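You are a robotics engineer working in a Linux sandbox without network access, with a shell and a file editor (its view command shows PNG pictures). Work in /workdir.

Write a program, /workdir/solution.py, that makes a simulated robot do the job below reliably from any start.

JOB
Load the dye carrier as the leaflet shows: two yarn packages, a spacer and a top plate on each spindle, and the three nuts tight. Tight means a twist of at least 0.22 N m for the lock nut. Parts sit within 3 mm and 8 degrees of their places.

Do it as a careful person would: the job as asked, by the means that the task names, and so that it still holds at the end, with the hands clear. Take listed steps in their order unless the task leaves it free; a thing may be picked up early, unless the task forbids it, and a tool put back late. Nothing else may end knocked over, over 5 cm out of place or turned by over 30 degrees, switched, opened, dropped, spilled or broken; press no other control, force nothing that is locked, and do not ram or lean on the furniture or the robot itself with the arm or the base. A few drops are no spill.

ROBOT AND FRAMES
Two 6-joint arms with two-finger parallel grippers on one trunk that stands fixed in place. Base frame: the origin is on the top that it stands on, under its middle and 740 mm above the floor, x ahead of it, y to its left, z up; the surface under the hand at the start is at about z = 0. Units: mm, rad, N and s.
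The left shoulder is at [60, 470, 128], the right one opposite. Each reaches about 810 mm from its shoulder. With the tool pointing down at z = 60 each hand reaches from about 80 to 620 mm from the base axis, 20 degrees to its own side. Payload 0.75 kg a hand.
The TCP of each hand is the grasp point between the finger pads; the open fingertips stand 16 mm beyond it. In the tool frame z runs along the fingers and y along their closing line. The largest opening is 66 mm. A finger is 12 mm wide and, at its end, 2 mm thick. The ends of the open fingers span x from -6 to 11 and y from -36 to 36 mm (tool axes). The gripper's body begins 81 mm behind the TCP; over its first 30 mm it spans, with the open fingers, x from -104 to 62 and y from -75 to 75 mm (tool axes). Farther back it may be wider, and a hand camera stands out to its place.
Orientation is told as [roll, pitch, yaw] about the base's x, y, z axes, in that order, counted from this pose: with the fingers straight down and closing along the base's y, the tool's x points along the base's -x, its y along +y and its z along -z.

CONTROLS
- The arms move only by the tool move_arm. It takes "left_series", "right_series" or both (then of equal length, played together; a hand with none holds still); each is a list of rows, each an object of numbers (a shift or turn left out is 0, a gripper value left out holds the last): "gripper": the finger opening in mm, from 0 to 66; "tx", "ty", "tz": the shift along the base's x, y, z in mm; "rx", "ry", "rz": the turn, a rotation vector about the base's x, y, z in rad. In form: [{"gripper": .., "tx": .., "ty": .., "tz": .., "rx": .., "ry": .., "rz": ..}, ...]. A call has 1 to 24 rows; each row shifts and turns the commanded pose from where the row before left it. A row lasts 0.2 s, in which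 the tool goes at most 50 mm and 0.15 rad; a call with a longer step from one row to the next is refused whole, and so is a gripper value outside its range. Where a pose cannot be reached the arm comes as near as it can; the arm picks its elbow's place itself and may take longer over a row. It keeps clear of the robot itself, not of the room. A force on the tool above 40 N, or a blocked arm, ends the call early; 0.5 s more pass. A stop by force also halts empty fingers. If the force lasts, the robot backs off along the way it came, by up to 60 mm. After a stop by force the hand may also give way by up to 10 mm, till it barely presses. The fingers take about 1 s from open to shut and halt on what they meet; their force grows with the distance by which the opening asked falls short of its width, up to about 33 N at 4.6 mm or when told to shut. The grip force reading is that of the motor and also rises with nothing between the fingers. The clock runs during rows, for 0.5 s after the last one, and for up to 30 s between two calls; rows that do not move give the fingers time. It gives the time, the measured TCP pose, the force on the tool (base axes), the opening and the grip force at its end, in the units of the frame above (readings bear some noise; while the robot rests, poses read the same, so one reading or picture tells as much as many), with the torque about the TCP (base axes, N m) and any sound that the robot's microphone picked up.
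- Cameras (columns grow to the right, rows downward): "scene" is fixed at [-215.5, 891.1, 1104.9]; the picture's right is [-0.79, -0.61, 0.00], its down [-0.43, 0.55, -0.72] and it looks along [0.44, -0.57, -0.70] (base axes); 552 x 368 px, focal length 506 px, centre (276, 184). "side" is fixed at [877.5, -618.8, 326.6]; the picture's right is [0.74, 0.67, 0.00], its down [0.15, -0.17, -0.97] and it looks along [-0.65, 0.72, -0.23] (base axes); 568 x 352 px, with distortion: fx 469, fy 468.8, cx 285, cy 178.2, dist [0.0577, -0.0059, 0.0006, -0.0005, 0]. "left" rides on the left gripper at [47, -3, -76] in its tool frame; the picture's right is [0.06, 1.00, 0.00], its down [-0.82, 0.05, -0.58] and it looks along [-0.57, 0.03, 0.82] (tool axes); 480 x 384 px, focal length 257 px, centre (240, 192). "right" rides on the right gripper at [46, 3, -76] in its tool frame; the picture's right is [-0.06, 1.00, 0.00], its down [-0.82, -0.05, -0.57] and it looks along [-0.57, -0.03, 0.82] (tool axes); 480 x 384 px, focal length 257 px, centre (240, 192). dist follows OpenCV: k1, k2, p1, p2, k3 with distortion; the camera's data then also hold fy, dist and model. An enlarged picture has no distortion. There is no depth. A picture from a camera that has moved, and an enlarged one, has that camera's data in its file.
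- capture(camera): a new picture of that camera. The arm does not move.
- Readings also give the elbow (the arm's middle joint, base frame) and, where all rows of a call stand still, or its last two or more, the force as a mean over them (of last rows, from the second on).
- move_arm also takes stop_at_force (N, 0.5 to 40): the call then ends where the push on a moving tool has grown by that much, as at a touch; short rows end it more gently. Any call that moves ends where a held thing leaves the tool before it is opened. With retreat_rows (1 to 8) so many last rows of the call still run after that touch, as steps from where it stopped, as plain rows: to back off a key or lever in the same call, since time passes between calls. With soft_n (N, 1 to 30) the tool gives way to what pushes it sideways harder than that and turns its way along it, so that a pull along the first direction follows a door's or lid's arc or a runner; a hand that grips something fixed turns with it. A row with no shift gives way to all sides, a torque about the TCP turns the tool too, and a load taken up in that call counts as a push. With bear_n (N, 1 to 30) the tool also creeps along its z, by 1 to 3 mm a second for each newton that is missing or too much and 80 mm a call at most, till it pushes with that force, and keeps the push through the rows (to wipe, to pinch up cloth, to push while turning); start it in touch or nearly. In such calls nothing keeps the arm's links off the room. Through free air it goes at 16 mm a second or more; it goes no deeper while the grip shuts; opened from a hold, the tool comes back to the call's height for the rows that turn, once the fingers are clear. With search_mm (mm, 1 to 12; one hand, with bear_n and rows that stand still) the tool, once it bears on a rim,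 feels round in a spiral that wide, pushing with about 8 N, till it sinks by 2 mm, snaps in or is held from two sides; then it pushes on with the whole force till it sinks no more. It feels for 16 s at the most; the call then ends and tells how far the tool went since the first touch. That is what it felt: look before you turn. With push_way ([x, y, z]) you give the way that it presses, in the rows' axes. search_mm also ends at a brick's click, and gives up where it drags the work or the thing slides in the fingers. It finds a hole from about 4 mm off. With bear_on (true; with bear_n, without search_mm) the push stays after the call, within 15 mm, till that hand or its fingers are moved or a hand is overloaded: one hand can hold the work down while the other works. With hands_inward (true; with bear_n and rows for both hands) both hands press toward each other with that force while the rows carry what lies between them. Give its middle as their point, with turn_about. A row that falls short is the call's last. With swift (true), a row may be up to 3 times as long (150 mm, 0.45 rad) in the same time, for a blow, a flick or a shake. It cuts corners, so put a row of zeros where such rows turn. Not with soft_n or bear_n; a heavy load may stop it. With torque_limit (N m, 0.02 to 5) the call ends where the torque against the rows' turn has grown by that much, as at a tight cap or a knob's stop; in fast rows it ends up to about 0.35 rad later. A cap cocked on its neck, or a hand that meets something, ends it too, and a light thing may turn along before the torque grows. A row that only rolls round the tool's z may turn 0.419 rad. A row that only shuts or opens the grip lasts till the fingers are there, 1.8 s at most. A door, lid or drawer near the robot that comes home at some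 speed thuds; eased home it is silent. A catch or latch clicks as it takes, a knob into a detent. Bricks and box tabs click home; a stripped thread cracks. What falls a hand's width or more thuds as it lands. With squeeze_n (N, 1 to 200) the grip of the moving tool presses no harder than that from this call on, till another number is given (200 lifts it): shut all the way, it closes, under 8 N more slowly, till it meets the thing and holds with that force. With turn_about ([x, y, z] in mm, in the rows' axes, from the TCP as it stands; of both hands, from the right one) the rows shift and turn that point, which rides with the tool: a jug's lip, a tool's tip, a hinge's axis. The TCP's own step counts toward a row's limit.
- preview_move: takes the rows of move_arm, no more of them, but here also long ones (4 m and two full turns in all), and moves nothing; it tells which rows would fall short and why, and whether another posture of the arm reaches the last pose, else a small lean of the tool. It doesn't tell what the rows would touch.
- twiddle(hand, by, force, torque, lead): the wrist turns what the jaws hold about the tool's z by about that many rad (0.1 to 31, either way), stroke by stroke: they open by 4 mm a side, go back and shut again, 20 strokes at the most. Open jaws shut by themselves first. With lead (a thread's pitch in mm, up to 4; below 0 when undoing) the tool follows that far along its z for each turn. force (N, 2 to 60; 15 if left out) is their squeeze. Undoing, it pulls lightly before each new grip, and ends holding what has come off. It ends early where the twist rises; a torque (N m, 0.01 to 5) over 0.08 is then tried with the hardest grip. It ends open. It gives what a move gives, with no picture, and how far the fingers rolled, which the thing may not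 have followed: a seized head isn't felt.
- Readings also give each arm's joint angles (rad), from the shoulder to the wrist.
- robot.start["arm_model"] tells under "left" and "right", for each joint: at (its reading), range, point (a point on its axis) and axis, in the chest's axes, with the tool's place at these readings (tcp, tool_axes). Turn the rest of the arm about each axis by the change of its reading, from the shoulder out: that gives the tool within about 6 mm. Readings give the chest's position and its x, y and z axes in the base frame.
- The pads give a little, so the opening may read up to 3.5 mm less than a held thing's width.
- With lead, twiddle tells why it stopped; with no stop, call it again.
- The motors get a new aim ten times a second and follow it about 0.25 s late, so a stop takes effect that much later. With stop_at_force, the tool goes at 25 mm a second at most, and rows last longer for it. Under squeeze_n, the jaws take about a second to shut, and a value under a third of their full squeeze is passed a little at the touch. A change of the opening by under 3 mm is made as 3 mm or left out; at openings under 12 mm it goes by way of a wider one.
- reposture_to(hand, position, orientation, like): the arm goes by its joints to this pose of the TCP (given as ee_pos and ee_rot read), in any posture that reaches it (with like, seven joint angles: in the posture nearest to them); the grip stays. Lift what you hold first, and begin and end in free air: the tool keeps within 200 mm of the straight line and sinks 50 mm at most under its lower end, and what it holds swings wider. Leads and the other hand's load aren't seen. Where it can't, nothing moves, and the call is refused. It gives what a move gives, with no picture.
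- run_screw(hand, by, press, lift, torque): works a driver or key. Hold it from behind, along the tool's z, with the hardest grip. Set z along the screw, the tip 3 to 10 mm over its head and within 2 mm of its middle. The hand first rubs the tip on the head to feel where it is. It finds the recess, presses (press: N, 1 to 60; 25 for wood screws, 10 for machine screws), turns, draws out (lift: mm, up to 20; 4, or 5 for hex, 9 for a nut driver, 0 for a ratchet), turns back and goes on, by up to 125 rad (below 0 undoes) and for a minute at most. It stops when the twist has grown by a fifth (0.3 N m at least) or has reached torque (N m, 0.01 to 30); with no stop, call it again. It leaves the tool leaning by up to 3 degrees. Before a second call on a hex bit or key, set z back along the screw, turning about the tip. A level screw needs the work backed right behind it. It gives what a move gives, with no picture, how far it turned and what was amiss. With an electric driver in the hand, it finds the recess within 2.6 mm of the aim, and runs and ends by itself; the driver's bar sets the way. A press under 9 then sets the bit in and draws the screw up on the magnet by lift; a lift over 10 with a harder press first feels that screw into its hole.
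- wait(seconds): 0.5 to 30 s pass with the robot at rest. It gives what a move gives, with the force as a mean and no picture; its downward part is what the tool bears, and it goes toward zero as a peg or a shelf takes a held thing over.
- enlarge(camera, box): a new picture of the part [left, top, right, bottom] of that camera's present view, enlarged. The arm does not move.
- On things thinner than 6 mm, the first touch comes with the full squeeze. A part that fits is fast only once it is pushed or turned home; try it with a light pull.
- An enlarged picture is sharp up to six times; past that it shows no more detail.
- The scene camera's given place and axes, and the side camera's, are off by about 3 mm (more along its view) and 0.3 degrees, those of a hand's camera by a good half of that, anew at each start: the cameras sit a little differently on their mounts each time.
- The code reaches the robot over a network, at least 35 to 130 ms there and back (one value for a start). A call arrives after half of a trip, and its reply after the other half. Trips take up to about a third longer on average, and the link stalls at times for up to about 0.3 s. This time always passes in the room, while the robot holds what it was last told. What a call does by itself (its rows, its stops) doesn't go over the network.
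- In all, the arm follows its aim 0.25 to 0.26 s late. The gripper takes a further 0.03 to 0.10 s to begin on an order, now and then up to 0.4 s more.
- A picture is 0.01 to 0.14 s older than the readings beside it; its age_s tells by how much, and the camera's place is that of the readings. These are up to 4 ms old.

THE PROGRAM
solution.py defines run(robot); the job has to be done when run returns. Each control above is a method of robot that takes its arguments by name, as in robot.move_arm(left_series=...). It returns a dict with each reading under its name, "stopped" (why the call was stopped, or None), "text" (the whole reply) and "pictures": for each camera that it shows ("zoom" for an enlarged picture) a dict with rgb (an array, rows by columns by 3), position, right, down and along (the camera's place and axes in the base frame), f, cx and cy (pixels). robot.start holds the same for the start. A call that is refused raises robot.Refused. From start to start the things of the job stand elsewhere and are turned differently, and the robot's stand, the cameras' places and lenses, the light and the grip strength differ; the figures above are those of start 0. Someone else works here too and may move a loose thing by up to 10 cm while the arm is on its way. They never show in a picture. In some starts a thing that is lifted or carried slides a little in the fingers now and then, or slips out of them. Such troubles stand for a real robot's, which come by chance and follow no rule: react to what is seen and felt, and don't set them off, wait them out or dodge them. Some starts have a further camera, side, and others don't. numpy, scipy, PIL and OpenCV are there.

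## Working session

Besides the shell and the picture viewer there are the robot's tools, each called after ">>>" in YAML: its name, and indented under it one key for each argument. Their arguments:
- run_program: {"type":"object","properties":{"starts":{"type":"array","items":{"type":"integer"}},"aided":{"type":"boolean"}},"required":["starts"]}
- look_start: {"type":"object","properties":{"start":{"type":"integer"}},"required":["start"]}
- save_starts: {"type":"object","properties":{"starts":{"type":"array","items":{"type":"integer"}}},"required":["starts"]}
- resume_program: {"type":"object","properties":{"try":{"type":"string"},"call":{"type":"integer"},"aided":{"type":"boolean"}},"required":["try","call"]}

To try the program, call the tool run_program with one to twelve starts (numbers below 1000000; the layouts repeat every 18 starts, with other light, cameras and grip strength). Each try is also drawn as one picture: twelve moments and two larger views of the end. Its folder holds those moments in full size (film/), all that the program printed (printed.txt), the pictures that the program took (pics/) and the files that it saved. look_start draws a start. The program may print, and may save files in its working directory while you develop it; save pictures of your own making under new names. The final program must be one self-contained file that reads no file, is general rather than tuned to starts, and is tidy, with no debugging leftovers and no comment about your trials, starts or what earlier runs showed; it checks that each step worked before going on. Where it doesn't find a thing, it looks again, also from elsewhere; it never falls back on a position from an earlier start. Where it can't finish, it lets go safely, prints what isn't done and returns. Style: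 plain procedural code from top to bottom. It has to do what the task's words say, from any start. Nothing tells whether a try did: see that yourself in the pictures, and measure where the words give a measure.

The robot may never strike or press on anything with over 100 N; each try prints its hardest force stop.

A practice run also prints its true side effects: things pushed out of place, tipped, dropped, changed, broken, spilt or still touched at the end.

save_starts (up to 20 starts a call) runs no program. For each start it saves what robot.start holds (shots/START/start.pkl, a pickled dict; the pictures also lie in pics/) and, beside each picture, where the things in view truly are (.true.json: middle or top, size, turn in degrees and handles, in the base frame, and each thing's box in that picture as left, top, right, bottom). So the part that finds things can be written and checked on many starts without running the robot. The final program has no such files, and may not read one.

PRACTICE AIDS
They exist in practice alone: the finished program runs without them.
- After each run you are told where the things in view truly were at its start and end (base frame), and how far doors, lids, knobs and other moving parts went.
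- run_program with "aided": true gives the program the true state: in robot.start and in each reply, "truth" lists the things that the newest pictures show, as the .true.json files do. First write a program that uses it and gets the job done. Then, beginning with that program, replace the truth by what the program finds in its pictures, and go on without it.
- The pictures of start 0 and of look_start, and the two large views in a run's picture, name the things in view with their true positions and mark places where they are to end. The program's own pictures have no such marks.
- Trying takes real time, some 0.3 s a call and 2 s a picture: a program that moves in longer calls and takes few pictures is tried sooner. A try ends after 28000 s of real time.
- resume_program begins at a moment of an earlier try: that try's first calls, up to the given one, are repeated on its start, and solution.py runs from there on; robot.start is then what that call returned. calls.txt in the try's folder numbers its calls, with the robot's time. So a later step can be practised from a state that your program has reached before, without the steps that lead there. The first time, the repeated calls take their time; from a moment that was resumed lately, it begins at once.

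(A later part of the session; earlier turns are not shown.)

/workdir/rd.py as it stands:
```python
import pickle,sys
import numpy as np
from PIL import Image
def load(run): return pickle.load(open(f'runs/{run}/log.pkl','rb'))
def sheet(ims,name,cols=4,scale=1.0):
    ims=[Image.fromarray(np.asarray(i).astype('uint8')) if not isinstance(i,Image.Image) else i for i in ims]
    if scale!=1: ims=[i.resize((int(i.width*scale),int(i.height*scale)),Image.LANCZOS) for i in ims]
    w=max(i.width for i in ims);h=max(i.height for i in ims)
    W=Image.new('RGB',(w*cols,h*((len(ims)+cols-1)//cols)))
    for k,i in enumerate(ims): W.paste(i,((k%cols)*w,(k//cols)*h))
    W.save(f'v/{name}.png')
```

View /workdir/v/pics.png

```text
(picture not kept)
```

```bash
cd /workdir; sed -n 1,260p src/p3_vision.py
```

```text
# ---------------------------------------------------------------- pictures

BLURS = (8.0, 4.0, 2.0, 1.0)


def make_view(hand, picture):
    """A hand camera's picture with the arm's state, the pixels free of the fingers and its edges."""
    arm = ARM[hand]
    tcp, axes = forward(hand, arm['joints'])[:2]
    given = Rotation.from_matrix(np.c_[picture['right'], picture['down'], picture['along']]).as_matrix()
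    view = {'hand': hand, 'joints': arm['joints'].copy(), 'slack': arm['slack'],
            'mount': (axes.T @ (picture['position'] - tcp), axes.T @ given),
            'rgb': np.asarray(picture['rgb'], np.float32), 'f': picture['f'],
            'centre': np.array([picture['cx'], picture['cy']]) - 0.5}
    view['free'] = np.ones(view['rgb'].shape[:2], np.float32)
    fingers = (finger_points(arm['opening']) - view['mount'][0]) @ view['mount'][1]
    for points in (fingers[0::2], fingers[1::2]):
        points = points[points[:, 2] > 8]
        pixels = view['centre'] + view['f'] * points[:, :2] / points[:, 2:]
        cv2.fillConvexPoly(view['free'], cv2.convexHull(pixels.astype(np.int32)), 0)
    view['edges'] = edge_fields(view['rgb'], view['free'])
    place_camera(view)
    return view


def place_camera(view):
    """Set the camera's true place and axes from the arm's present calibration."""
    arm = ARM[view['hand']]
    q = view['joints'] + arm['offsets'] - [arm['backlash'] * view['slack'], 0, 0, 0, 0, 0]
    tcp, axes = view['tool'] = forward(view['hand'], q)[:2]
    view['eye'] = tcp + axes @ (view['mount'][0] + arm['mount'][:3])
    view['axes'] = axes @ view['mount'][1] @ turn(arm['mount'][3:])


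def project(view, points):
    local = (points - view['eye']) @ view['axes']
    return view['centre'] + view['f'] * local[..., :2] / np.maximum(local[..., 2:], 1e-3)


def point_at_height(view, pixel, height):
    ray = view['axes'] @ np.r_[(pixel - view['centre']) / view['f'], 1]
    return view['eye'] + ray * (height - view['eye'][2]) / ray[2]


def sample(image, pixels):
    pixels = np.clip(pixels, -9, 9000).astype(np.float32)
    return cv2.remap(image, pixels if pixels.ndim == 3 else pixels[None], None, cv2.INTER_LINEAR)


def edge_fields(rgb, free):
    """Thinned colour edges as vectors of their doubled angle, blurred from coarse to fine."""
    smooth = cv2.GaussianBlur(rgb, (0, 0), 0.8)
    dx, dy = (cv2.Scharr(smooth, -1, *way) / 32 for way in ((1, 0), (0, 1)))
    cos, sin = (dx * dx - dy * dy).mean(axis=2), 2 * (dx * dy).mean(axis=2)
    power = np.hypot(cos, sin) + 1e-6
    angle = np.arctan2(sin, cos) / 2
    pixels = np.dstack(np.indices(power.shape)[::-1])
    across = np.dstack([np.cos(angle), np.sin(angle)])
    ridge = (power >= sample(power, pixels + across)) & (power > sample(power, pixels - across))
    strength = np.sqrt(power)
    weight = ridge * free * strength / (strength + 2 + 3 * np.median(strength))
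    field = np.dstack([cos, sin]) * (weight / power)[..., None]
    return {blur: cv2.GaussianBlur(field, (0, 0), blur) * np.float32(2.5 * blur) for blur in BLURS}


# ---------------------------------------------------------------- fitting shapes to edges
# A shape is a list of upright tubes (x, y, bore, radius, low, high) and of circles (x, y, z, radius).

PROFILE = {
    'cotton': [(12.5, 0.3, 4), (24, 4, 56), (27, 7, 53)],
    'polyester': [(12.5, 0.3, 4), (24, 4, 40), (27, 7, 37)],
    'spacer': [(23, 0.5, 9.5)],
    'plate': [(11.85, 0.3, 11), (25, 11, 12.5)],
    'nut': [(14.35, 0.5, 10), (9.5, 10, 14.7)],
}
BORE = {'cotton': 6.5, 'polyester': 6.5, 'spacer': 6.5, 'plate': 6.5, 'nut': 5.4}
CHAMFER = {'cotton': 1.2, 'polyester': 1.2, 'spacer': 1.0, 'plate': 0.5, 'nut': 0.85}
RIM = ([(0, 0, -1, CARRIER_RADIUS, 4, 24)], [])
WASHER = ([(0, 0, -1, 14, -3, 0), (0, 0, -1, 6, 0, 20)], [(0, 0, -7, 26)])
TIP = ([(0, 0, -1, 5, -23, -1)], [(0, 0, 0, 4)])
UPTURNED_NECK = ([], [(0, 0, 4.2, 9.5)])


def part_shape(kind, x=0, y=0, z=0):
    bore, chamfer = BORE[kind], CHAMFER[kind]
    tubes = [(x, y, bore, radius, z - low, z - high) for radius, high, low in PROFILE[kind]]
    return tubes, [(x, y, z, bore + chamfer), (x, y, z - chamfer, bore), (x, y, z + chamfer - HEIGHT[kind], bore)]


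def spindle_offsets(yaw):
    return circle(np.zeros(3), UP, SPINDLE_CIRCLE, 3) @ about_z(yaw).T


def joined(shapes):
    return [tube for shape in shapes for tube in shape[0]], [ring for shape in shapes for ring in shape[1]]


def spindle_shape(stack, x=0, y=0):
    bare = ([(x, y, -1, 14, 28, 31), (x, y, -1, 6, 31, 157), (x, y, -1, 5, 157, SPINDLE_TIP - 1)],
            [(x, y, 24, 26), (x, y, SPINDLE_TIP, 4)])
    return joined([bare] + [part_shape(kind, x, y, top) for kind, top in stack.items()])


def carrier_shape():
    return joined([RIM] + [spindle_shape(stack, x, y) for (x, y, _), stack in zip(spindle_offsets(0), WORLD['stacks'])])


def unhidden(points, eye, tubes):
    """Which points can be seen from the eye past all the tubes."""
    seen = np.ones(len(points), bool)
    rays = eye - points
    for x, y, bore, radius, low, high in tubes:
        shares = np.clip(np.sort((np.array([low, high]) - points[:, 2:]) / (rays[:, 2:] + 1e-9), axis=1), 0, 1)
        start = points[:, :2] - (x, y)
        nearest = -(start * rays[:, :2]).sum(axis=1) / ((rays[:, :2] ** 2).sum(axis=1) + 1e-9)
        apart = [np.hypot(*(start + share[:, None] * rays[:, :2]).T)
                 for share in (np.clip(nearest, *shares.T), *shares.T)]
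        seen &= ~((shares[:, 1] > shares[:, 0] + 1e-4) & (apart[0] < radius - 0.02)
                  & (np.maximum(*apart[1:]) > bore + 0.02))
    return seen


def outline(shape, eye):
    """Points and directions of the shape's edges that can be seen from the eye, in the shape's frame."""
    tubes, circles = shape
    points, ways = [], []
    for x, y, z, radius in circles + [(x, y, z, radius) for x, y, _, radius, *ends in tubes for z in ends]:
        rim = circle(np.zeros(3), UP, 1, int(10 * np.sqrt(radius)))
        points.append((x, y, z) + radius * rim)
        ways.append(np.cross(UP, rim))
    for x, y, _, radius, low, high in tubes:
        away, count = norm(eye[:2] - (x, y)), int((high - low) / 4)
        if away > radius and count:
            for side in (-1, 1):
                angle = np.arctan2(eye[1] - y, eye[0] - x) + side * np.arccos(radius / away)
                foot = (x, y, 0) + radius * about_z(angle)[:, 0]
                points.append(foot + np.linspace(low, high, count + 2)[1:-1, None] * UP)
                ways.append(np.tile(UP, (count, 1)))
    points, ways = np.vstack(points), np.vstack(ways)
    seen = unhidden(points, eye, tubes)
    return points[seen], ways[seen]


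def edge_match(views, shape, place, frame, steps, blur):
    """The summed edge strength along the shape for each step (shift, turn), its points in sight and in all."""
    total, in_sight, count = np.zeros(len(steps)), 0, 0
    turns = Rotation.from_rotvec(steps[:, 3:]).as_matrix() @ frame
    middle = steps.mean(axis=0)
    for view in views:
        points, ways = outline(shape, (view['eye'] - place - middle[:3]) @ turn(middle[3:]) @ frame)
        to_camera = (turns.transpose(0, 2, 1) @ view['axes']).astype(np.float32)
        local = points.astype(np.float32) @ to_camera + ((place + steps[:, None, :3] - view['eye']) @ view['axes'])
        flat = local[..., :2] / np.maximum(local[..., 2:], 1)
        pixels = view['centre'] + view['f'] * flat
        way = ways @ to_camera.mean(axis=0)
        way = way[:, :2] - flat.mean(axis=0) * way[:, 2:]
        angle = 2 * np.arctan2(way[:, 1], way[:, 0])
        field = sample(view['edges'][blur], pixels)
        total -= field[..., 0] @ np.cos(angle) + field[..., 1] @ np.sin(angle)
        in_sight += sample(view['free'], pixels.mean(axis=0)).sum()
        count += len(points)
    return total, in_sight, count


def fit_shape(views, shape, place, frame, spread, count=240):
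    """Search about a pose, `spread` wide in each of its six numbers, for the best match with the edges.

    Gives the place, the frame, the mean edge strength of the points in sight and their share of all.
    """
    spread = np.asarray(spread, float)
    reach = max(norm(spread[:2]) * view['f'] / norm(place - view['eye']) for view in views)
    random = np.random.default_rng(0)
    mean, root = np.zeros(6), np.eye(6)
    for blur in [blur for blur in BLURS if blur < max(reach / 2, 2.1)]:
        for _ in range(4):
            draws = random.standard_normal((count // 2, 6)) @ root.T
            draws = mean + np.vstack([draws, -draws])
            score = edge_match(views, shape, place, frame, draws * spread, blur)[0]
            best = draws[np.argsort(0.3 * (draws ** 2).sum(axis=1) - score)[:count // 10]]
            root = np.linalg.cholesky((best - mean).T @ (best - mean) / len(best) + 0.05 * root @ root.T)
            mean = best.mean(axis=0)
    step = mean * spread
    score, in_sight, points = edge_match(views, shape, place, frame, step[None], BLURS[-1])
    return place + step[:3], turn(step[3:]) @ frame, score[0] / max(in_sight, 1), in_sight / max(points, 1)


def fit_part(views, kind, top, axis=UP, shift=3.0, rise=3.0, lean=0.12, count=240):
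    spread = [shift, shift, rise, lean, lean, 0]
    top, frame, quality, in_sight = fit_shape(views, part_shape(kind), top, turn_onto(UP, axis), spread, count)
    return {'kind': kind, 'top': top, 'axis': frame[:, 2], 'quality': quality, 'in_sight': in_sight}


# ---------------------------------------------------------------- finding parts by colour

def ramp(value, low, high):
    return np.clip((value - low) / (high - low), 0, 1)


def colour_rings(view, kind):
    """What a part looks like from above, as (likeness of each pixel, inner radius, outer radius)."""
    red, green, blue = view['rgb'].transpose(2, 0, 1) / 255
    light = view['rgb'].max(axis=2) / 255
    is_red = ramp((red - np.maximum(green, blue)) / (light + 0.08), 0.2, 0.35)
    is_blue = ramp((blue - np.maximum(red, green)) / (light + 0.08), 0.15, 0.3)
    is_pale = ramp(red, 0.3, 0.45) * (1 - is_blue)
    if kind == 'cotton':
        return [(is_red, 7, 12), (is_pale * (1 - is_red), 15, 23)]
    if kind == 'polyester':
        return [(is_blue, 7, 12), (is_pale, 15, 23)]
    if kind == 'spacer':
        is_dark = (1 - ramp(light, 0.42, 0.55)) * (1 - is_blue) * (1 - ramp(green - red, 0.05, 0.1))
        return [(is_dark, 9, 21), (np.maximum(is_blue, ramp(light, 0.35, 0.5)), 26, 31)]
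    is_hole = np.maximum(is_blue, ramp(cv2.dilate(light, np.ones((15, 15))) - light, 0.08, 0.2))
    is_gold = ramp((np.minimum(red, 1.25 * green) - blue) / (light + 0.08), 0.3, 0.45)
    if kind == 'plate':
        is_metal = is_pale * (1 - is_red) * (1 - is_gold)
        return [(is_metal, 8, 11), (is_metal, 12, 19), (is_hole, 0, 4)]
    is_gold = np.maximum(is_gold, ramp(green, 0.95, 0.99))
    return [(is_gold, 7, 13), (1 - is_gold, 18, 22)]


def colour_candidates(view, kind):
    """Places in the work area where the colours fit a part that stands on a tray or on the table."""
    cell = 1.5
    grid = np.stack(np.broadcast_arrays(np.arange(20, 600, cell)[:, None], np.arange(-560, 560, cell),
                                        HEIGHT[kind] + TRAY_FLOOR - 1), axis=-1)
    pixels = project(view, grid)
    free, likeness = sample(view['free'], pixels), 1
    for image, inner, outer in colour_rings(view, kind):
        half = int(outer / cell) + 1
        radii = cell * np.hypot(*np.mgrid[-half:half + 1, -half:half + 1])
        ring = ((radii >= inner) & (radii <= outer)).astype(np.float32)
        ring /= ring.sum()
        likeness *= (cv2.filter2D(sample(image, pixels) * free, -1, ring)
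                     / np.maximum(cv2.filter2D(free, -1, ring), 0.7))
    likeness = cv2.GaussianBlur(likeness, (0, 0), 1)
    found = []
    while likeness.max() > 0.62 and len(found) < 12:
        i, j = np.unravel_index(likeness.argmax(), likeness.shape)
        found.append(grid[i, j])
        cv2.circle(likeness, (int(j), int(i)), 16, 0, -1)
    return found


def sight_parts(view):
    """The loose parts in a picture, as sightings (view, kind, pixel of the top's middle)."""
    fits = [fit_part([view], kind, top, shift=2, rise=6, count=120)
            for kind in ORDER if missing(kind) for top in colour_candidates(view, kind)]
    return [(view, part['kind'], project(view, part['top']))
            for part in fits if part['quality'] > 0.38 and part['in_sight'] > 0.6]


def bright_spots(views, kind):
    """Places clear of all known things where something of a part's size and colour stands out.

    The search ends at the far rim of the packages' tray, since the leaflet's drawings are behind that.
    """
    cell, radius = 3, RADIUS[kind]
```

```bash
cd /workdir; export PYTHONPATH=$PYTHONPATH:/workdir OMP_NUM_THREADS=1; cat > t_pics.py <<'E'
import sys,glob,json,re
from PIL import Image,ImageDraw
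from rd import sheet
import numpy as np
run='runs/'+sys.argv[1]
F={int(f.split('/')[-1].split('_')[0]):f for f in glob.glob(run+'/pics/*.png')}
ims=[]
for a in sys.argv[2:]:
    k=min(n for n in F if n>=int(a));f=F[k];im=Image.open(f).convert('RGB');j=json.load(open(f[:-3]+'json'))
    print(k,f.split('/')[-1],np.round(j['position']),np.round(j['along'],2))
    ImageDraw.Draw(im).text((4,4),str(k),fill='red');ims.append(im)
sheet(ims,'pics',cols=4)
E
python3 t_pics.py 036_start120013 528 531 534 538 542 546 586 589 631 634 676 679; cat runs/036_start120013/pics/586_*.json
```

```text
532 532_right.png [ 325. -244.  197.] [-0.05 -0.07 -1.  ]
532 532_right.png [ 325. -244.  197.] [-0.05 -0.07 -1.  ]
535 535_right.png [ 325. -209.  142.] [-0.05 -0.07 -1.  ]
540 540_right.png [ 325. -210.  204.] [-0.05 -0.06 -1.  ]
545 545_right.png [ 303. -152.  325.] [-0.14  0.02 -0.99]
548 548_zoom.png [ 350. -110.  300.] [-0.16 -0.01 -0.99]
587 587_right.png [429. -95. 241.] [-0.25  0.82 -0.52]
591 591_right.png [430. -96. 278.] [-0.26  0.82 -0.51]
636 636_right.png [ 421. -108.  305.] [-0.33  0.78 -0.53]
636 636_right.png [ 421. -108.  305.] [-0.33  0.78 -0.53]
677 677_left.png [334. 270. 345.] [-0.04  0.01 -1.  ]
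682 682_right.png [ 413. -109.  305.] [-0.27  0.81 -0.52]
cat: 'runs/036_start120013/pics/586_*.json': No such file or directory
```

View /workdir/v/pics.png

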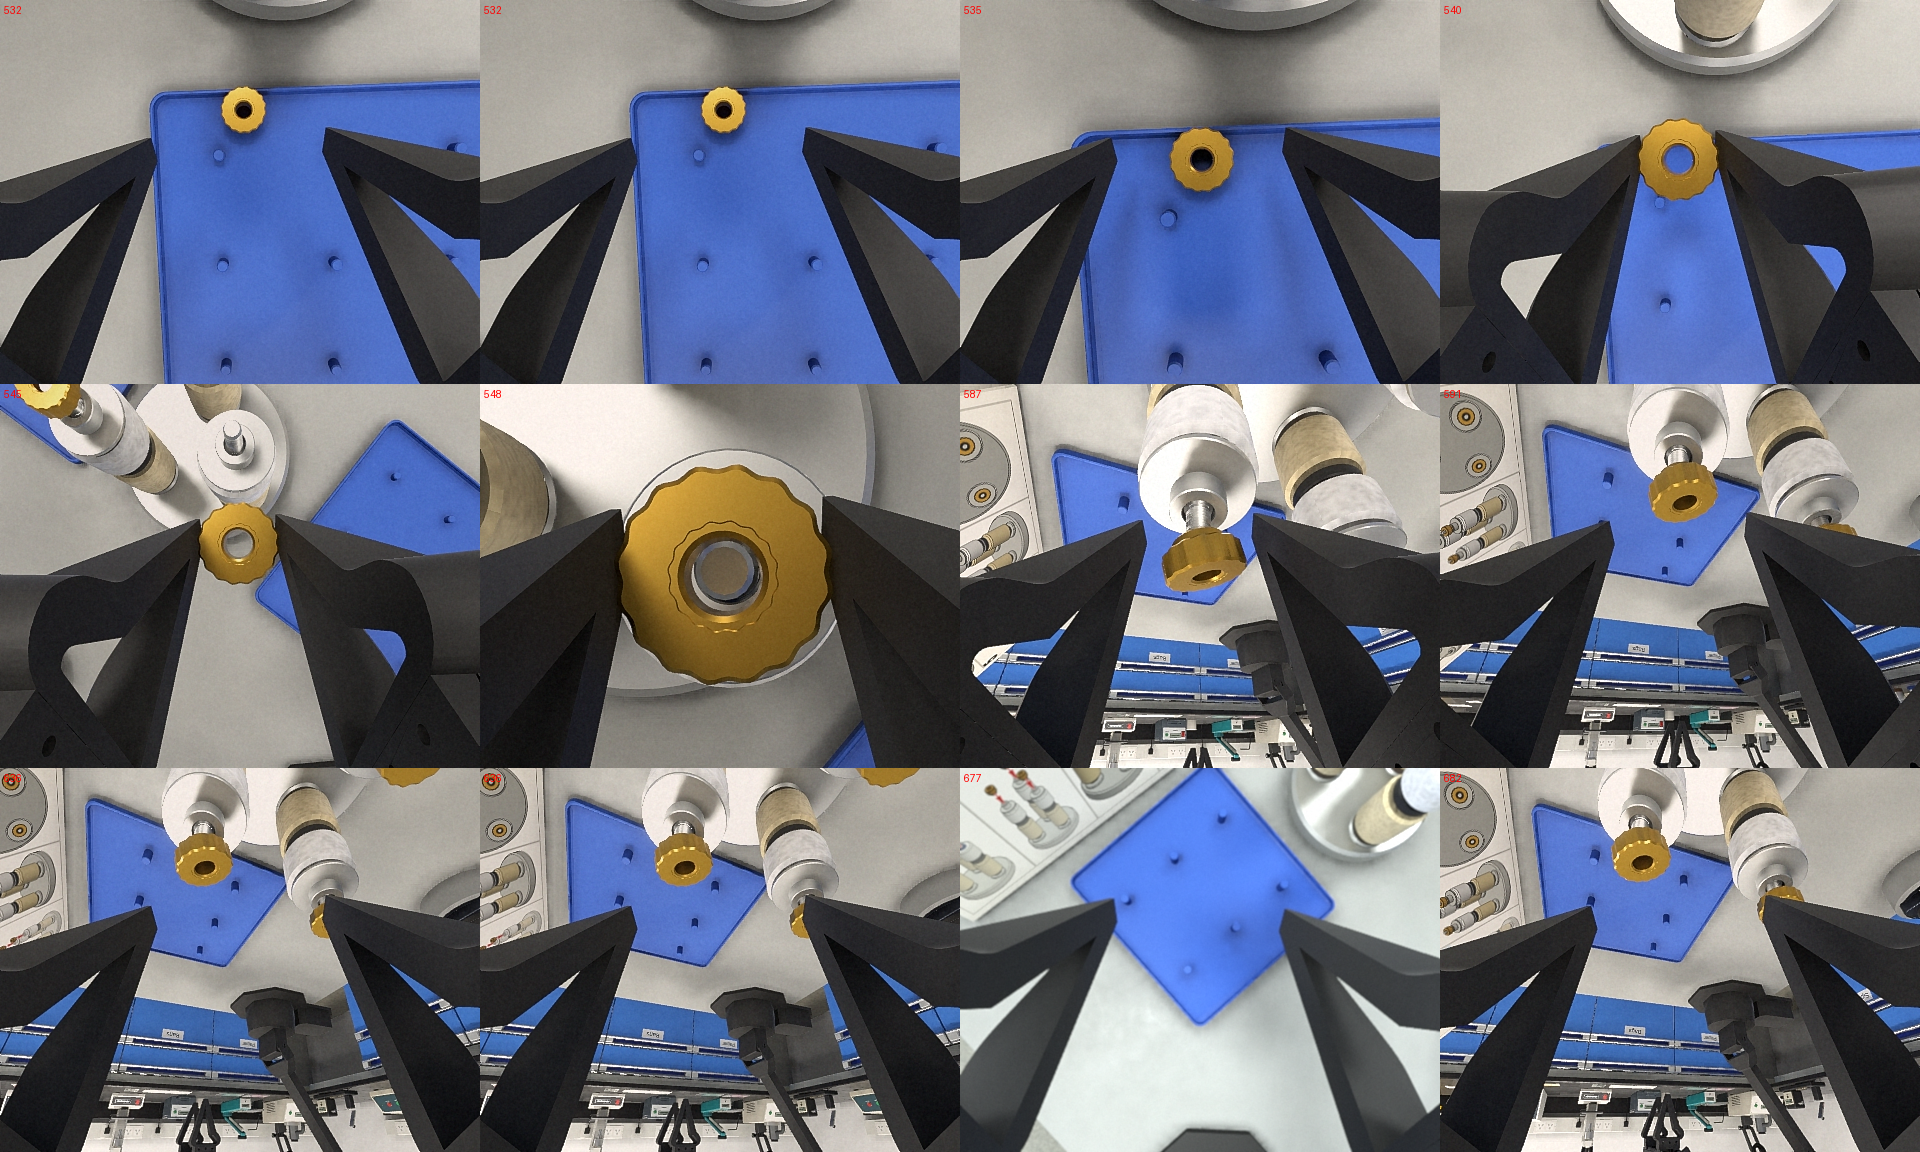

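```bash
cd /workdir; export PYTHONPATH=$PYTHONPATH:/workdir OMP_NUM_THREADS=1; ls runs/036_start120013/pics/*.png | sed 's#.*/##' | sort -n | sed -n '135,175p' | tr '\n' ' '; cat runs/036_start120013/pics/587_right.json; sed -n 260,448p src/p3_vision.py; python3 t_pics.py 036_start120013 575 578 581 584 587 591 636 639 682 685 728 731
```

```text
525_right.png 532_right.png 535_right.png 540_right.png 545_right.png 548_zoom.png 551_zoom.png 554_zoom.png 558_zoom.png 561_zoom.png 564_zoom.png 567_right.png 571_right.png 576_right.png 579_right.png 582_right.png 587_right.png 591_right.png 595_right.png 598_right.png 601_right.png 604_right.png 607_right.png 610_right.png 615_left.png 618_left.png 621_left.png 624_left.png 627_left.png 630_left.png 636_right.png 639_right.png 642_right.png 645_right.png 648_right.png 651_right.png 654_right.png 657_right.png 661_left.png 664_left.png 667_left.png {"position": [429.0, -95.4, 240.9], "right": [-0.9582, -0.2854, 0.0218], "down": [-0.1308, 0.5041, 0.8537], "along": [-0.2546, 0.8151, -0.5204], "f": 257.0, "cx": 240.0, "cy": 192.0, "age_s": 0.04}    cell, radius = 3, RADIUS[kind]
    grid = np.stack(np.broadcast_arrays(np.arange(20.0, 600, cell)[:, None], np.arange(-620, 620, cell), radius), -1)
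    total = looks = 0
    for view in views:
        image = view['rgb'].min(axis=2) if kind == 'polyester' else view['rgb'][..., 0] - view['rgb'][..., 2]
        pixels = project(view, grid)
        looks += sample(view['free'], pixels)
        total += sample(view['free'] * np.maximum(image, 0), pixels)
    near, round_about = (cv2.GaussianBlur(total, (0, 0), size) / (cv2.GaussianBlur(looks, (0, 0), size) + 0.01)
                         for size in (0.4 * radius / cell, 1.2 * radius / cell))
    far_rim = WORLD['rims'][WORLD['rims'][:, 1] > 150, 0].max(initial=400)
    contrast = (near - round_about) * (looks > 0.9) * (grid[..., 0] < far_rim)
    for x, y, size, _ in obstacles():
        contrast[np.hypot(grid[..., 0] - x, grid[..., 1] - y) < size + 0.4 * radius] = 0
    spots = []
    while contrast.max() > 8 and len(spots) < 10:
        i, j = np.unravel_index(contrast.argmax(), contrast.shape)
        spots.append(grid[i, j])
        cv2.circle(contrast, (int(j), int(i)), int(1.5 * radius / cell), 0, -1)
    return spots


def fit_toppled_part(views, kind, spot):
    """Try every way in which a part can lie near the spot, and refine the best of them."""
    shifts = RADIUS[kind] * np.linspace(-0.5, 0.5, 9)
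    steps = np.array([(x, y, z, 0, 0, 0) for x in shifts for y in shifts for z in (0, TRAY_FLOOR)])
    guesses = []
    for lean in np.radians(TOPPLED_LEANS[kind]):
        for heading in np.radians(np.arange(0, 360 if lean < np.pi else 1, 12)):
            frame = about_z(heading) @ about_y(lean)
            top = np.r_[spot[:2], 0] + HEIGHT[kind] / 2 * frame[:, 2]
            top[2] -= rim_points({'kind': kind, 'top': top, 'axis': frame[:, 2]})[:, 2].min()
            score, in_sight, _ = edge_match(views, part_shape(kind), top, frame, steps, 2.0)
            guesses.append((score.max() / max(in_sight, 1), top + steps[score.argmax(), :3], frame[:, 2]))
    best = sorted(guesses, key=lambda guess: -guess[0])[:5]
    return max((fit_part(views, kind, top, axis, 2, 2, 0.12) for _, top, axis in best), key=lambda fit: fit['quality'])


def missing(kind):
    return sum(kind not in stack for stack in WORLD['stacks'])


def find_carrier(views, near_yaw):
    """Search the work area for the carrier's rim, then for its turn: (middle, yaw, quality)."""
    spindle = spindle_shape(min(WORLD['stacks'], key=len))
    yaws = near_yaw + np.radians(np.arange(-60, 60, 2))
    steps = np.array([(x, y, 0, 0, 0, 0) for x in range(-220, 221, 4) for y in range(-180, 181, 4)], float)
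    around = np.array([320.0, 20.0, 0.0])
    score = edge_match(views, RIM, around, np.eye(3), steps, 2.0)[0]
    fits = []
    for _ in range(2):
        step = steps[score.argmax()]
        score[np.abs(steps - step).max(axis=1) < 20] = -np.inf
        feet = np.pad(np.vstack([spindle_offsets(yaw) for yaw in yaws]), ((0, 0), (0, 3)))
        match = edge_match(views, spindle, around + step[:3], np.eye(3), feet, 2.0)[0].reshape(-1, 3).sum(axis=1)
        fits.append(fit_carrier(views, around + step[:3], yaws[match.argmax()]))
    return max(fits, key=lambda fit: fit[2])


def fit_carrier(views, middle, yaw, shift=3.0, spin=0.04):
    middle, frame, quality, in_sight = fit_shape(views, carrier_shape(), middle, about_z(yaw),
                                                 [shift, shift, 0, 0, 0, spin], 120)
    return middle, yaw + turn_vector(frame @ about_z(-yaw))[2], quality * min(in_sight * len(views) / 0.15, 1)


# ---------------------------------------------------------------- calibration
# The joints' true zeros, the waist's backlash and the cameras' mounts are found from the way the
# same things lie in pictures taken from different postures.

CALIBRATION_SPREAD = np.r_[[0.04] * 6, [2.0] * 3, [0.004] * 3, 0.005]


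def apply_calibration(numbers, views):
    for arm, own in zip(ARM.values(), numbers[:26].reshape(2, 13) * CALIBRATION_SPREAD):
        arm['offsets'], arm['mount'], arm['backlash'] = own[:6], own[6:12], own[12]
    for view in views:
        place_camera(view)


def softened(errors):
    """Residuals whose squares grow only with the logarithm, so that a false match does little harm."""
    size = (errors ** 2).sum(axis=-1, keepdims=True) / 6 + 1e-12
    return (errors * np.sqrt(np.log1p(size) / size)).ravel()


def sighted_place(sighting):
    view, kind, pixel = sighting
    return point_at_height(view, pixel, HEIGHT[kind] + TRAY_FLOOR)


def matching_pairs(first, second):
    """Pairs of sightings of the same parts in two pictures, by the shift that matches the most."""
    pairs = [(a, b) for a in first for b in second if a[1] == b[1]]
    shifts = np.array([sighted_place(a) - sighted_place(b) for a, b in pairs]).reshape(-1, 3)
    groups = [np.linalg.norm(shifts - shift, axis=1) < 14 for shift in shifts]
    worth = [group.sum() - (norm(shift) / 45) ** 2 for group, shift in zip(groups, shifts)]
    if not pairs or max(worth) < 1.5:
        return []
    return [pair for pair, agrees in zip(pairs, groups[np.argmax(worth)]) if agrees]


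def clusters(sightings):
    """Sightings grouped by part, the best attested first."""
    groups = []
    for sighting in sightings:
        for group in groups:
            if group[0][1] == sighting[1] and norm(sighted_place(group[0]) - sighted_place(sighting)) < 20:
                group.append(sighting)
                break
        else:
            groups.append([sighting])
    return sorted(groups, key=len, reverse=True)


def align_views(views, seen):
    """A first calibration that makes the pictures agree on where the parts stand."""
    pairs = [pair for i, first in enumerate(seen) for second in seen[:i] for pair in matching_pairs(first, second)]
    sightings = {id(sighting): sighting for pair in pairs for sighting in pair}

    def residuals(numbers, scale):
        apply_calibration(numbers, views)
        places = {key: sighted_place(sighting) for key, sighting in sightings.items()}
        return np.r_[numbers, softened(np.array([places[id(a)] - places[id(b)] for a, b in pairs]) / scale)]

    numbers = np.zeros(26)
    for scale in (15, 4):
        numbers = least_squares(residuals, numbers, args=(scale,), max_nfev=8).x
    apply_calibration(numbers, views)
    return numbers


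def carrier_marks(middle, yaw):
    """The middles of the three washers, then the three spindle tips."""
    return np.vstack([middle + spindle_offsets(yaw) + height * UP for height in (SEATED_TOP['washer'], SPINDLE_TIP)])


def sight_carrier_marks(view, middle, yaw):
    found = []
    for index, mark in enumerate(carrier_marks(middle, yaw)):
        if sample(view['free'], project(view, mark[None])).min() == 1:
            shape = WASHER if index < 3 else TIP
            place, _, quality, in_sight = fit_shape([view], shape, mark, np.eye(3), [2, 2, 0, 0, 0, 0], 80)
            if quality > 0.3 and in_sight > 0.7:
                found.append((view, index, project(view, place)))
    return found


def adjust_bundle(numbers, views, groups, carrier, marks):
    """Fit the calibration, the parts' places and the carrier's to all sightings together."""
    heights = np.array([HEIGHT[group[0][1]] + TRAY_FLOOR for group in groups])
    rows = [(view, 6 + index, pixel) for index, group in enumerate(groups) for view, _, pixel in group] + marks
    per_view = [(view, [row[1] for row in rows if row[0] is view],
                 np.array([row[2] for row in rows if row[0] is view]).reshape(-1, 2)) for view in views]

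    def residuals(unknown, scale):
        apply_calibration(unknown, views)
        tops = unknown[29:].reshape(-1, 3)
        places = np.vstack([carrier_marks(np.r_[unknown[26:28], 0], unknown[28]), tops])
        errors = np.vstack([project(view, places[indices]) - pixels for view, indices, pixels in per_view])
        return np.r_[unknown[:26], (unknown[26:29] - first_guess) / (100, 100, 1), softened(errors / scale),
                     softened((tops[:, 2:] - heights[:, None]) / (2 * scale))]

    tops = [np.median([sighted_place(sighting) for sighting in group], axis=0) for group in groups]
    first_guess = np.r_[carrier[0][:2], carrier[1]]
    unknown = np.r_[numbers, first_guess, np.ravel(tops)]
    for scale in (5, 1.5, 0.3):
        unknown = least_squares(residuals, unknown, args=(scale,), max_nfev=12).x
    apply_calibration(unknown, views)
    return unknown[:26], (np.r_[unknown[26:28], 0], unknown[28])


def calibrate(views, seen):
    """Calibrate both arms on the survey's pictures. Gives the carrier's middle and yaw, or None.

    Each hand finds the carrier by itself; making the two agree ties the arms together.
    """
    by_hand = [[view for view in views if view['hand'] == hand] for hand in HANDS]
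    if sum(map(len, seen)) < 20 or min(map(len, by_hand)) < 4:
        return None
    numbers, carrier, marks = align_views(views, seen), (np.zeros(3), 0), []
    for stage in range(3):
        groups, marks = [group for group in clusters(sum(seen, [])) if len(group) > 1], []
        for own in by_hand if stage else []:
            *carrier, quality = find_carrier(own, carrier[1]) if stage == 1 else fit_carrier(own, *carrier)
            if quality < 0.2:
                return None
            marks += [mark for view in own for mark in sight_carrier_marks(view, *carrier)]
        numbers, carrier = adjust_bundle(numbers, views, groups, carrier, marks)
    return carrier if fit_carrier(views, *carrier)[2] > 0.33 else None
576 576_right.png [ 416. -111.  305.] [-0.27  0.81 -0.52]
579 579_right.png [ 432. -102.  262.] [-0.27  0.81 -0.52]
582 582_right.png [428. -93. 236.] [-0.27  0.81 -0.52]
587 587_right.png [429. -95. 241.] [-0.25  0.82 -0.52]
587 587_right.png [429. -95. 241.] [-0.25  0.82 -0.52]
591 591_right.png [430. -96. 278.] [-0.26  0.82 -0.51]
636 636_right.png [ 421. -108.  305.] [-0.33  0.78 -0.53]
639 639_right.png [438. -98. 266.] [-0.33  0.78 -0.54]
682 682_right.png [ 413. -109.  305.] [-0.27  0.81 -0.52]
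685 685_right.png [ 432. -101.  264.] [-0.26  0.82 -0.52]
729 729_right.png [ 414. -112.  307.] [-0.26  0.82 -0.51]
732 732_right.png [ 432. -102.  266.] [-0.26  0.81 -0.52]
```

View /workdir/v/pics.png

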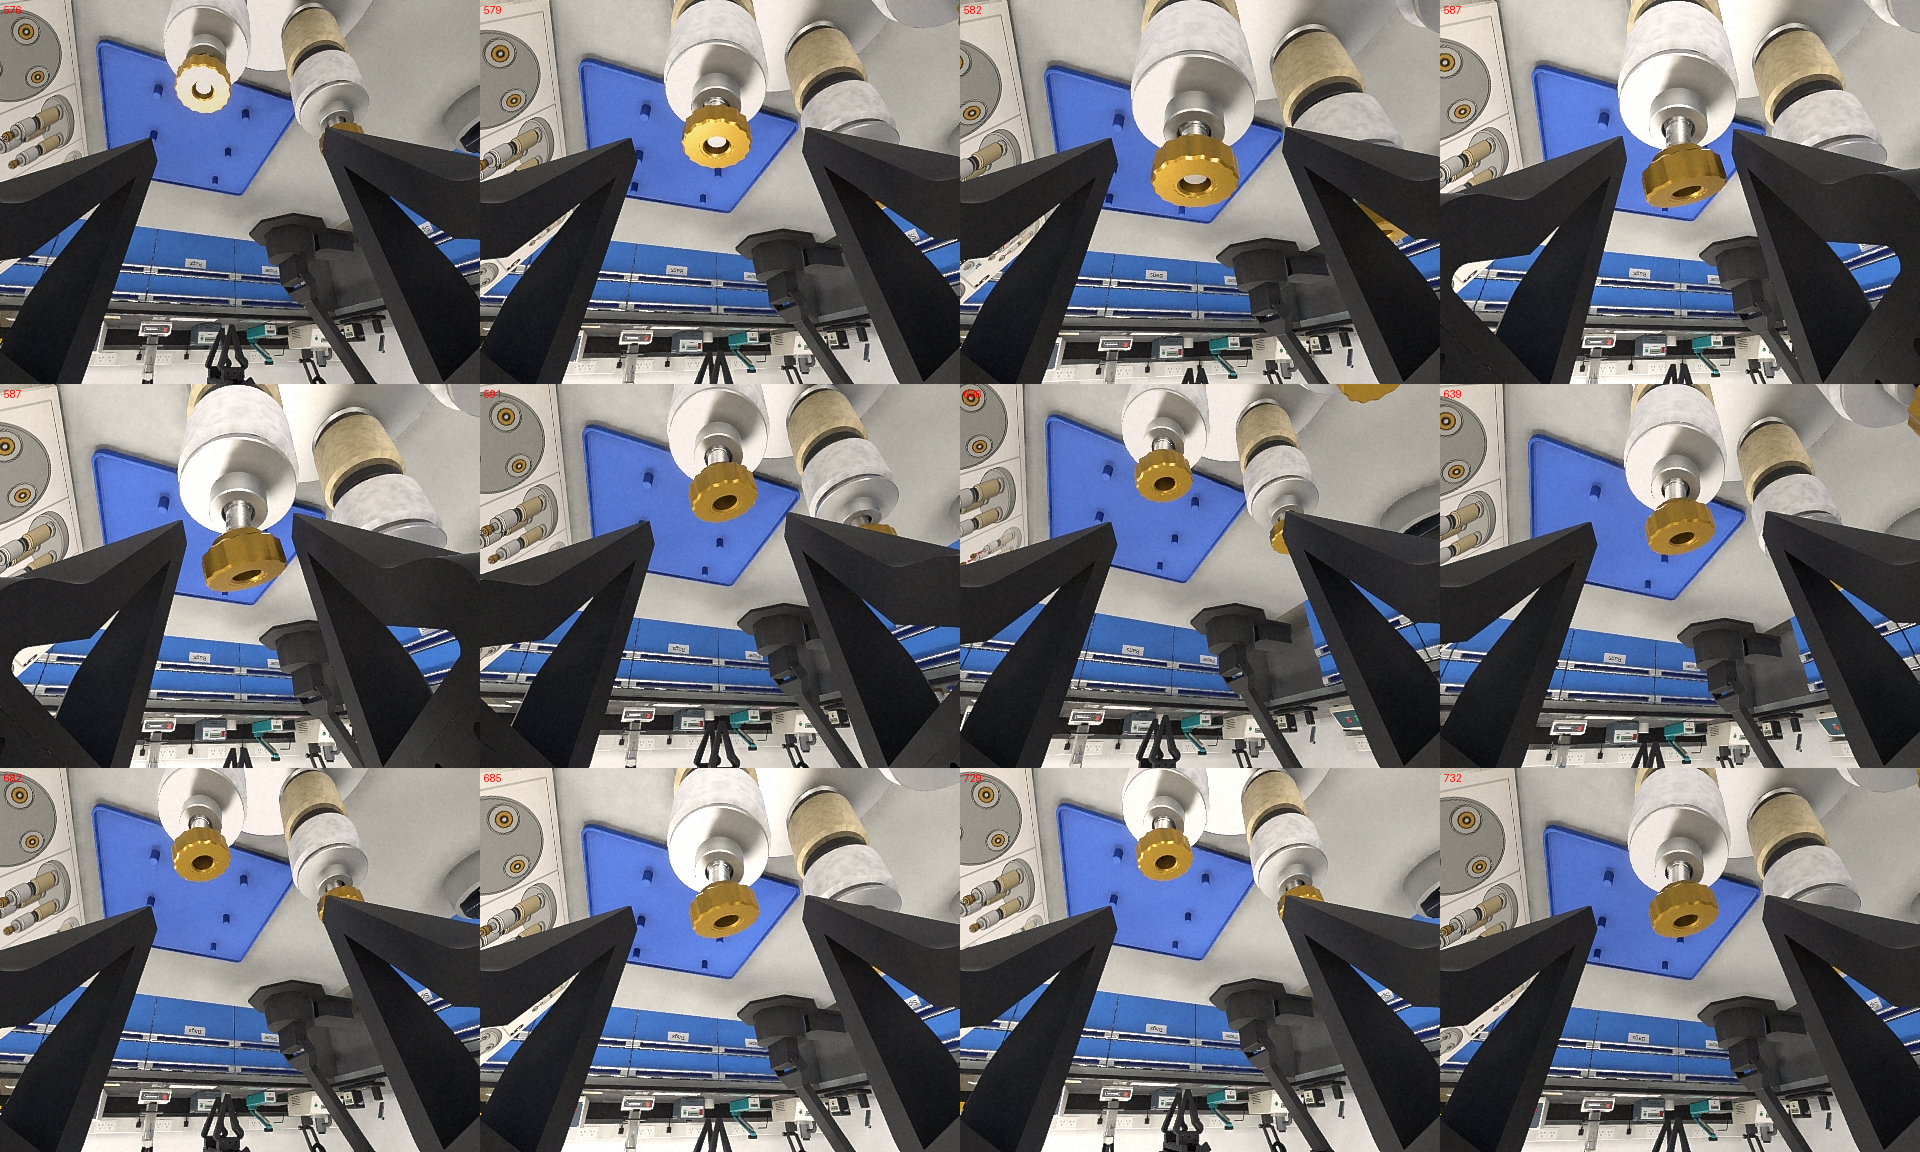

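>>> save_starts:
  starts: [120013]

```text
shots/120013: start.pkl, pics/000_scene.true.json, pics/000_right.true.json, pics/000_left.true.json, pics/000_side.true.json
```

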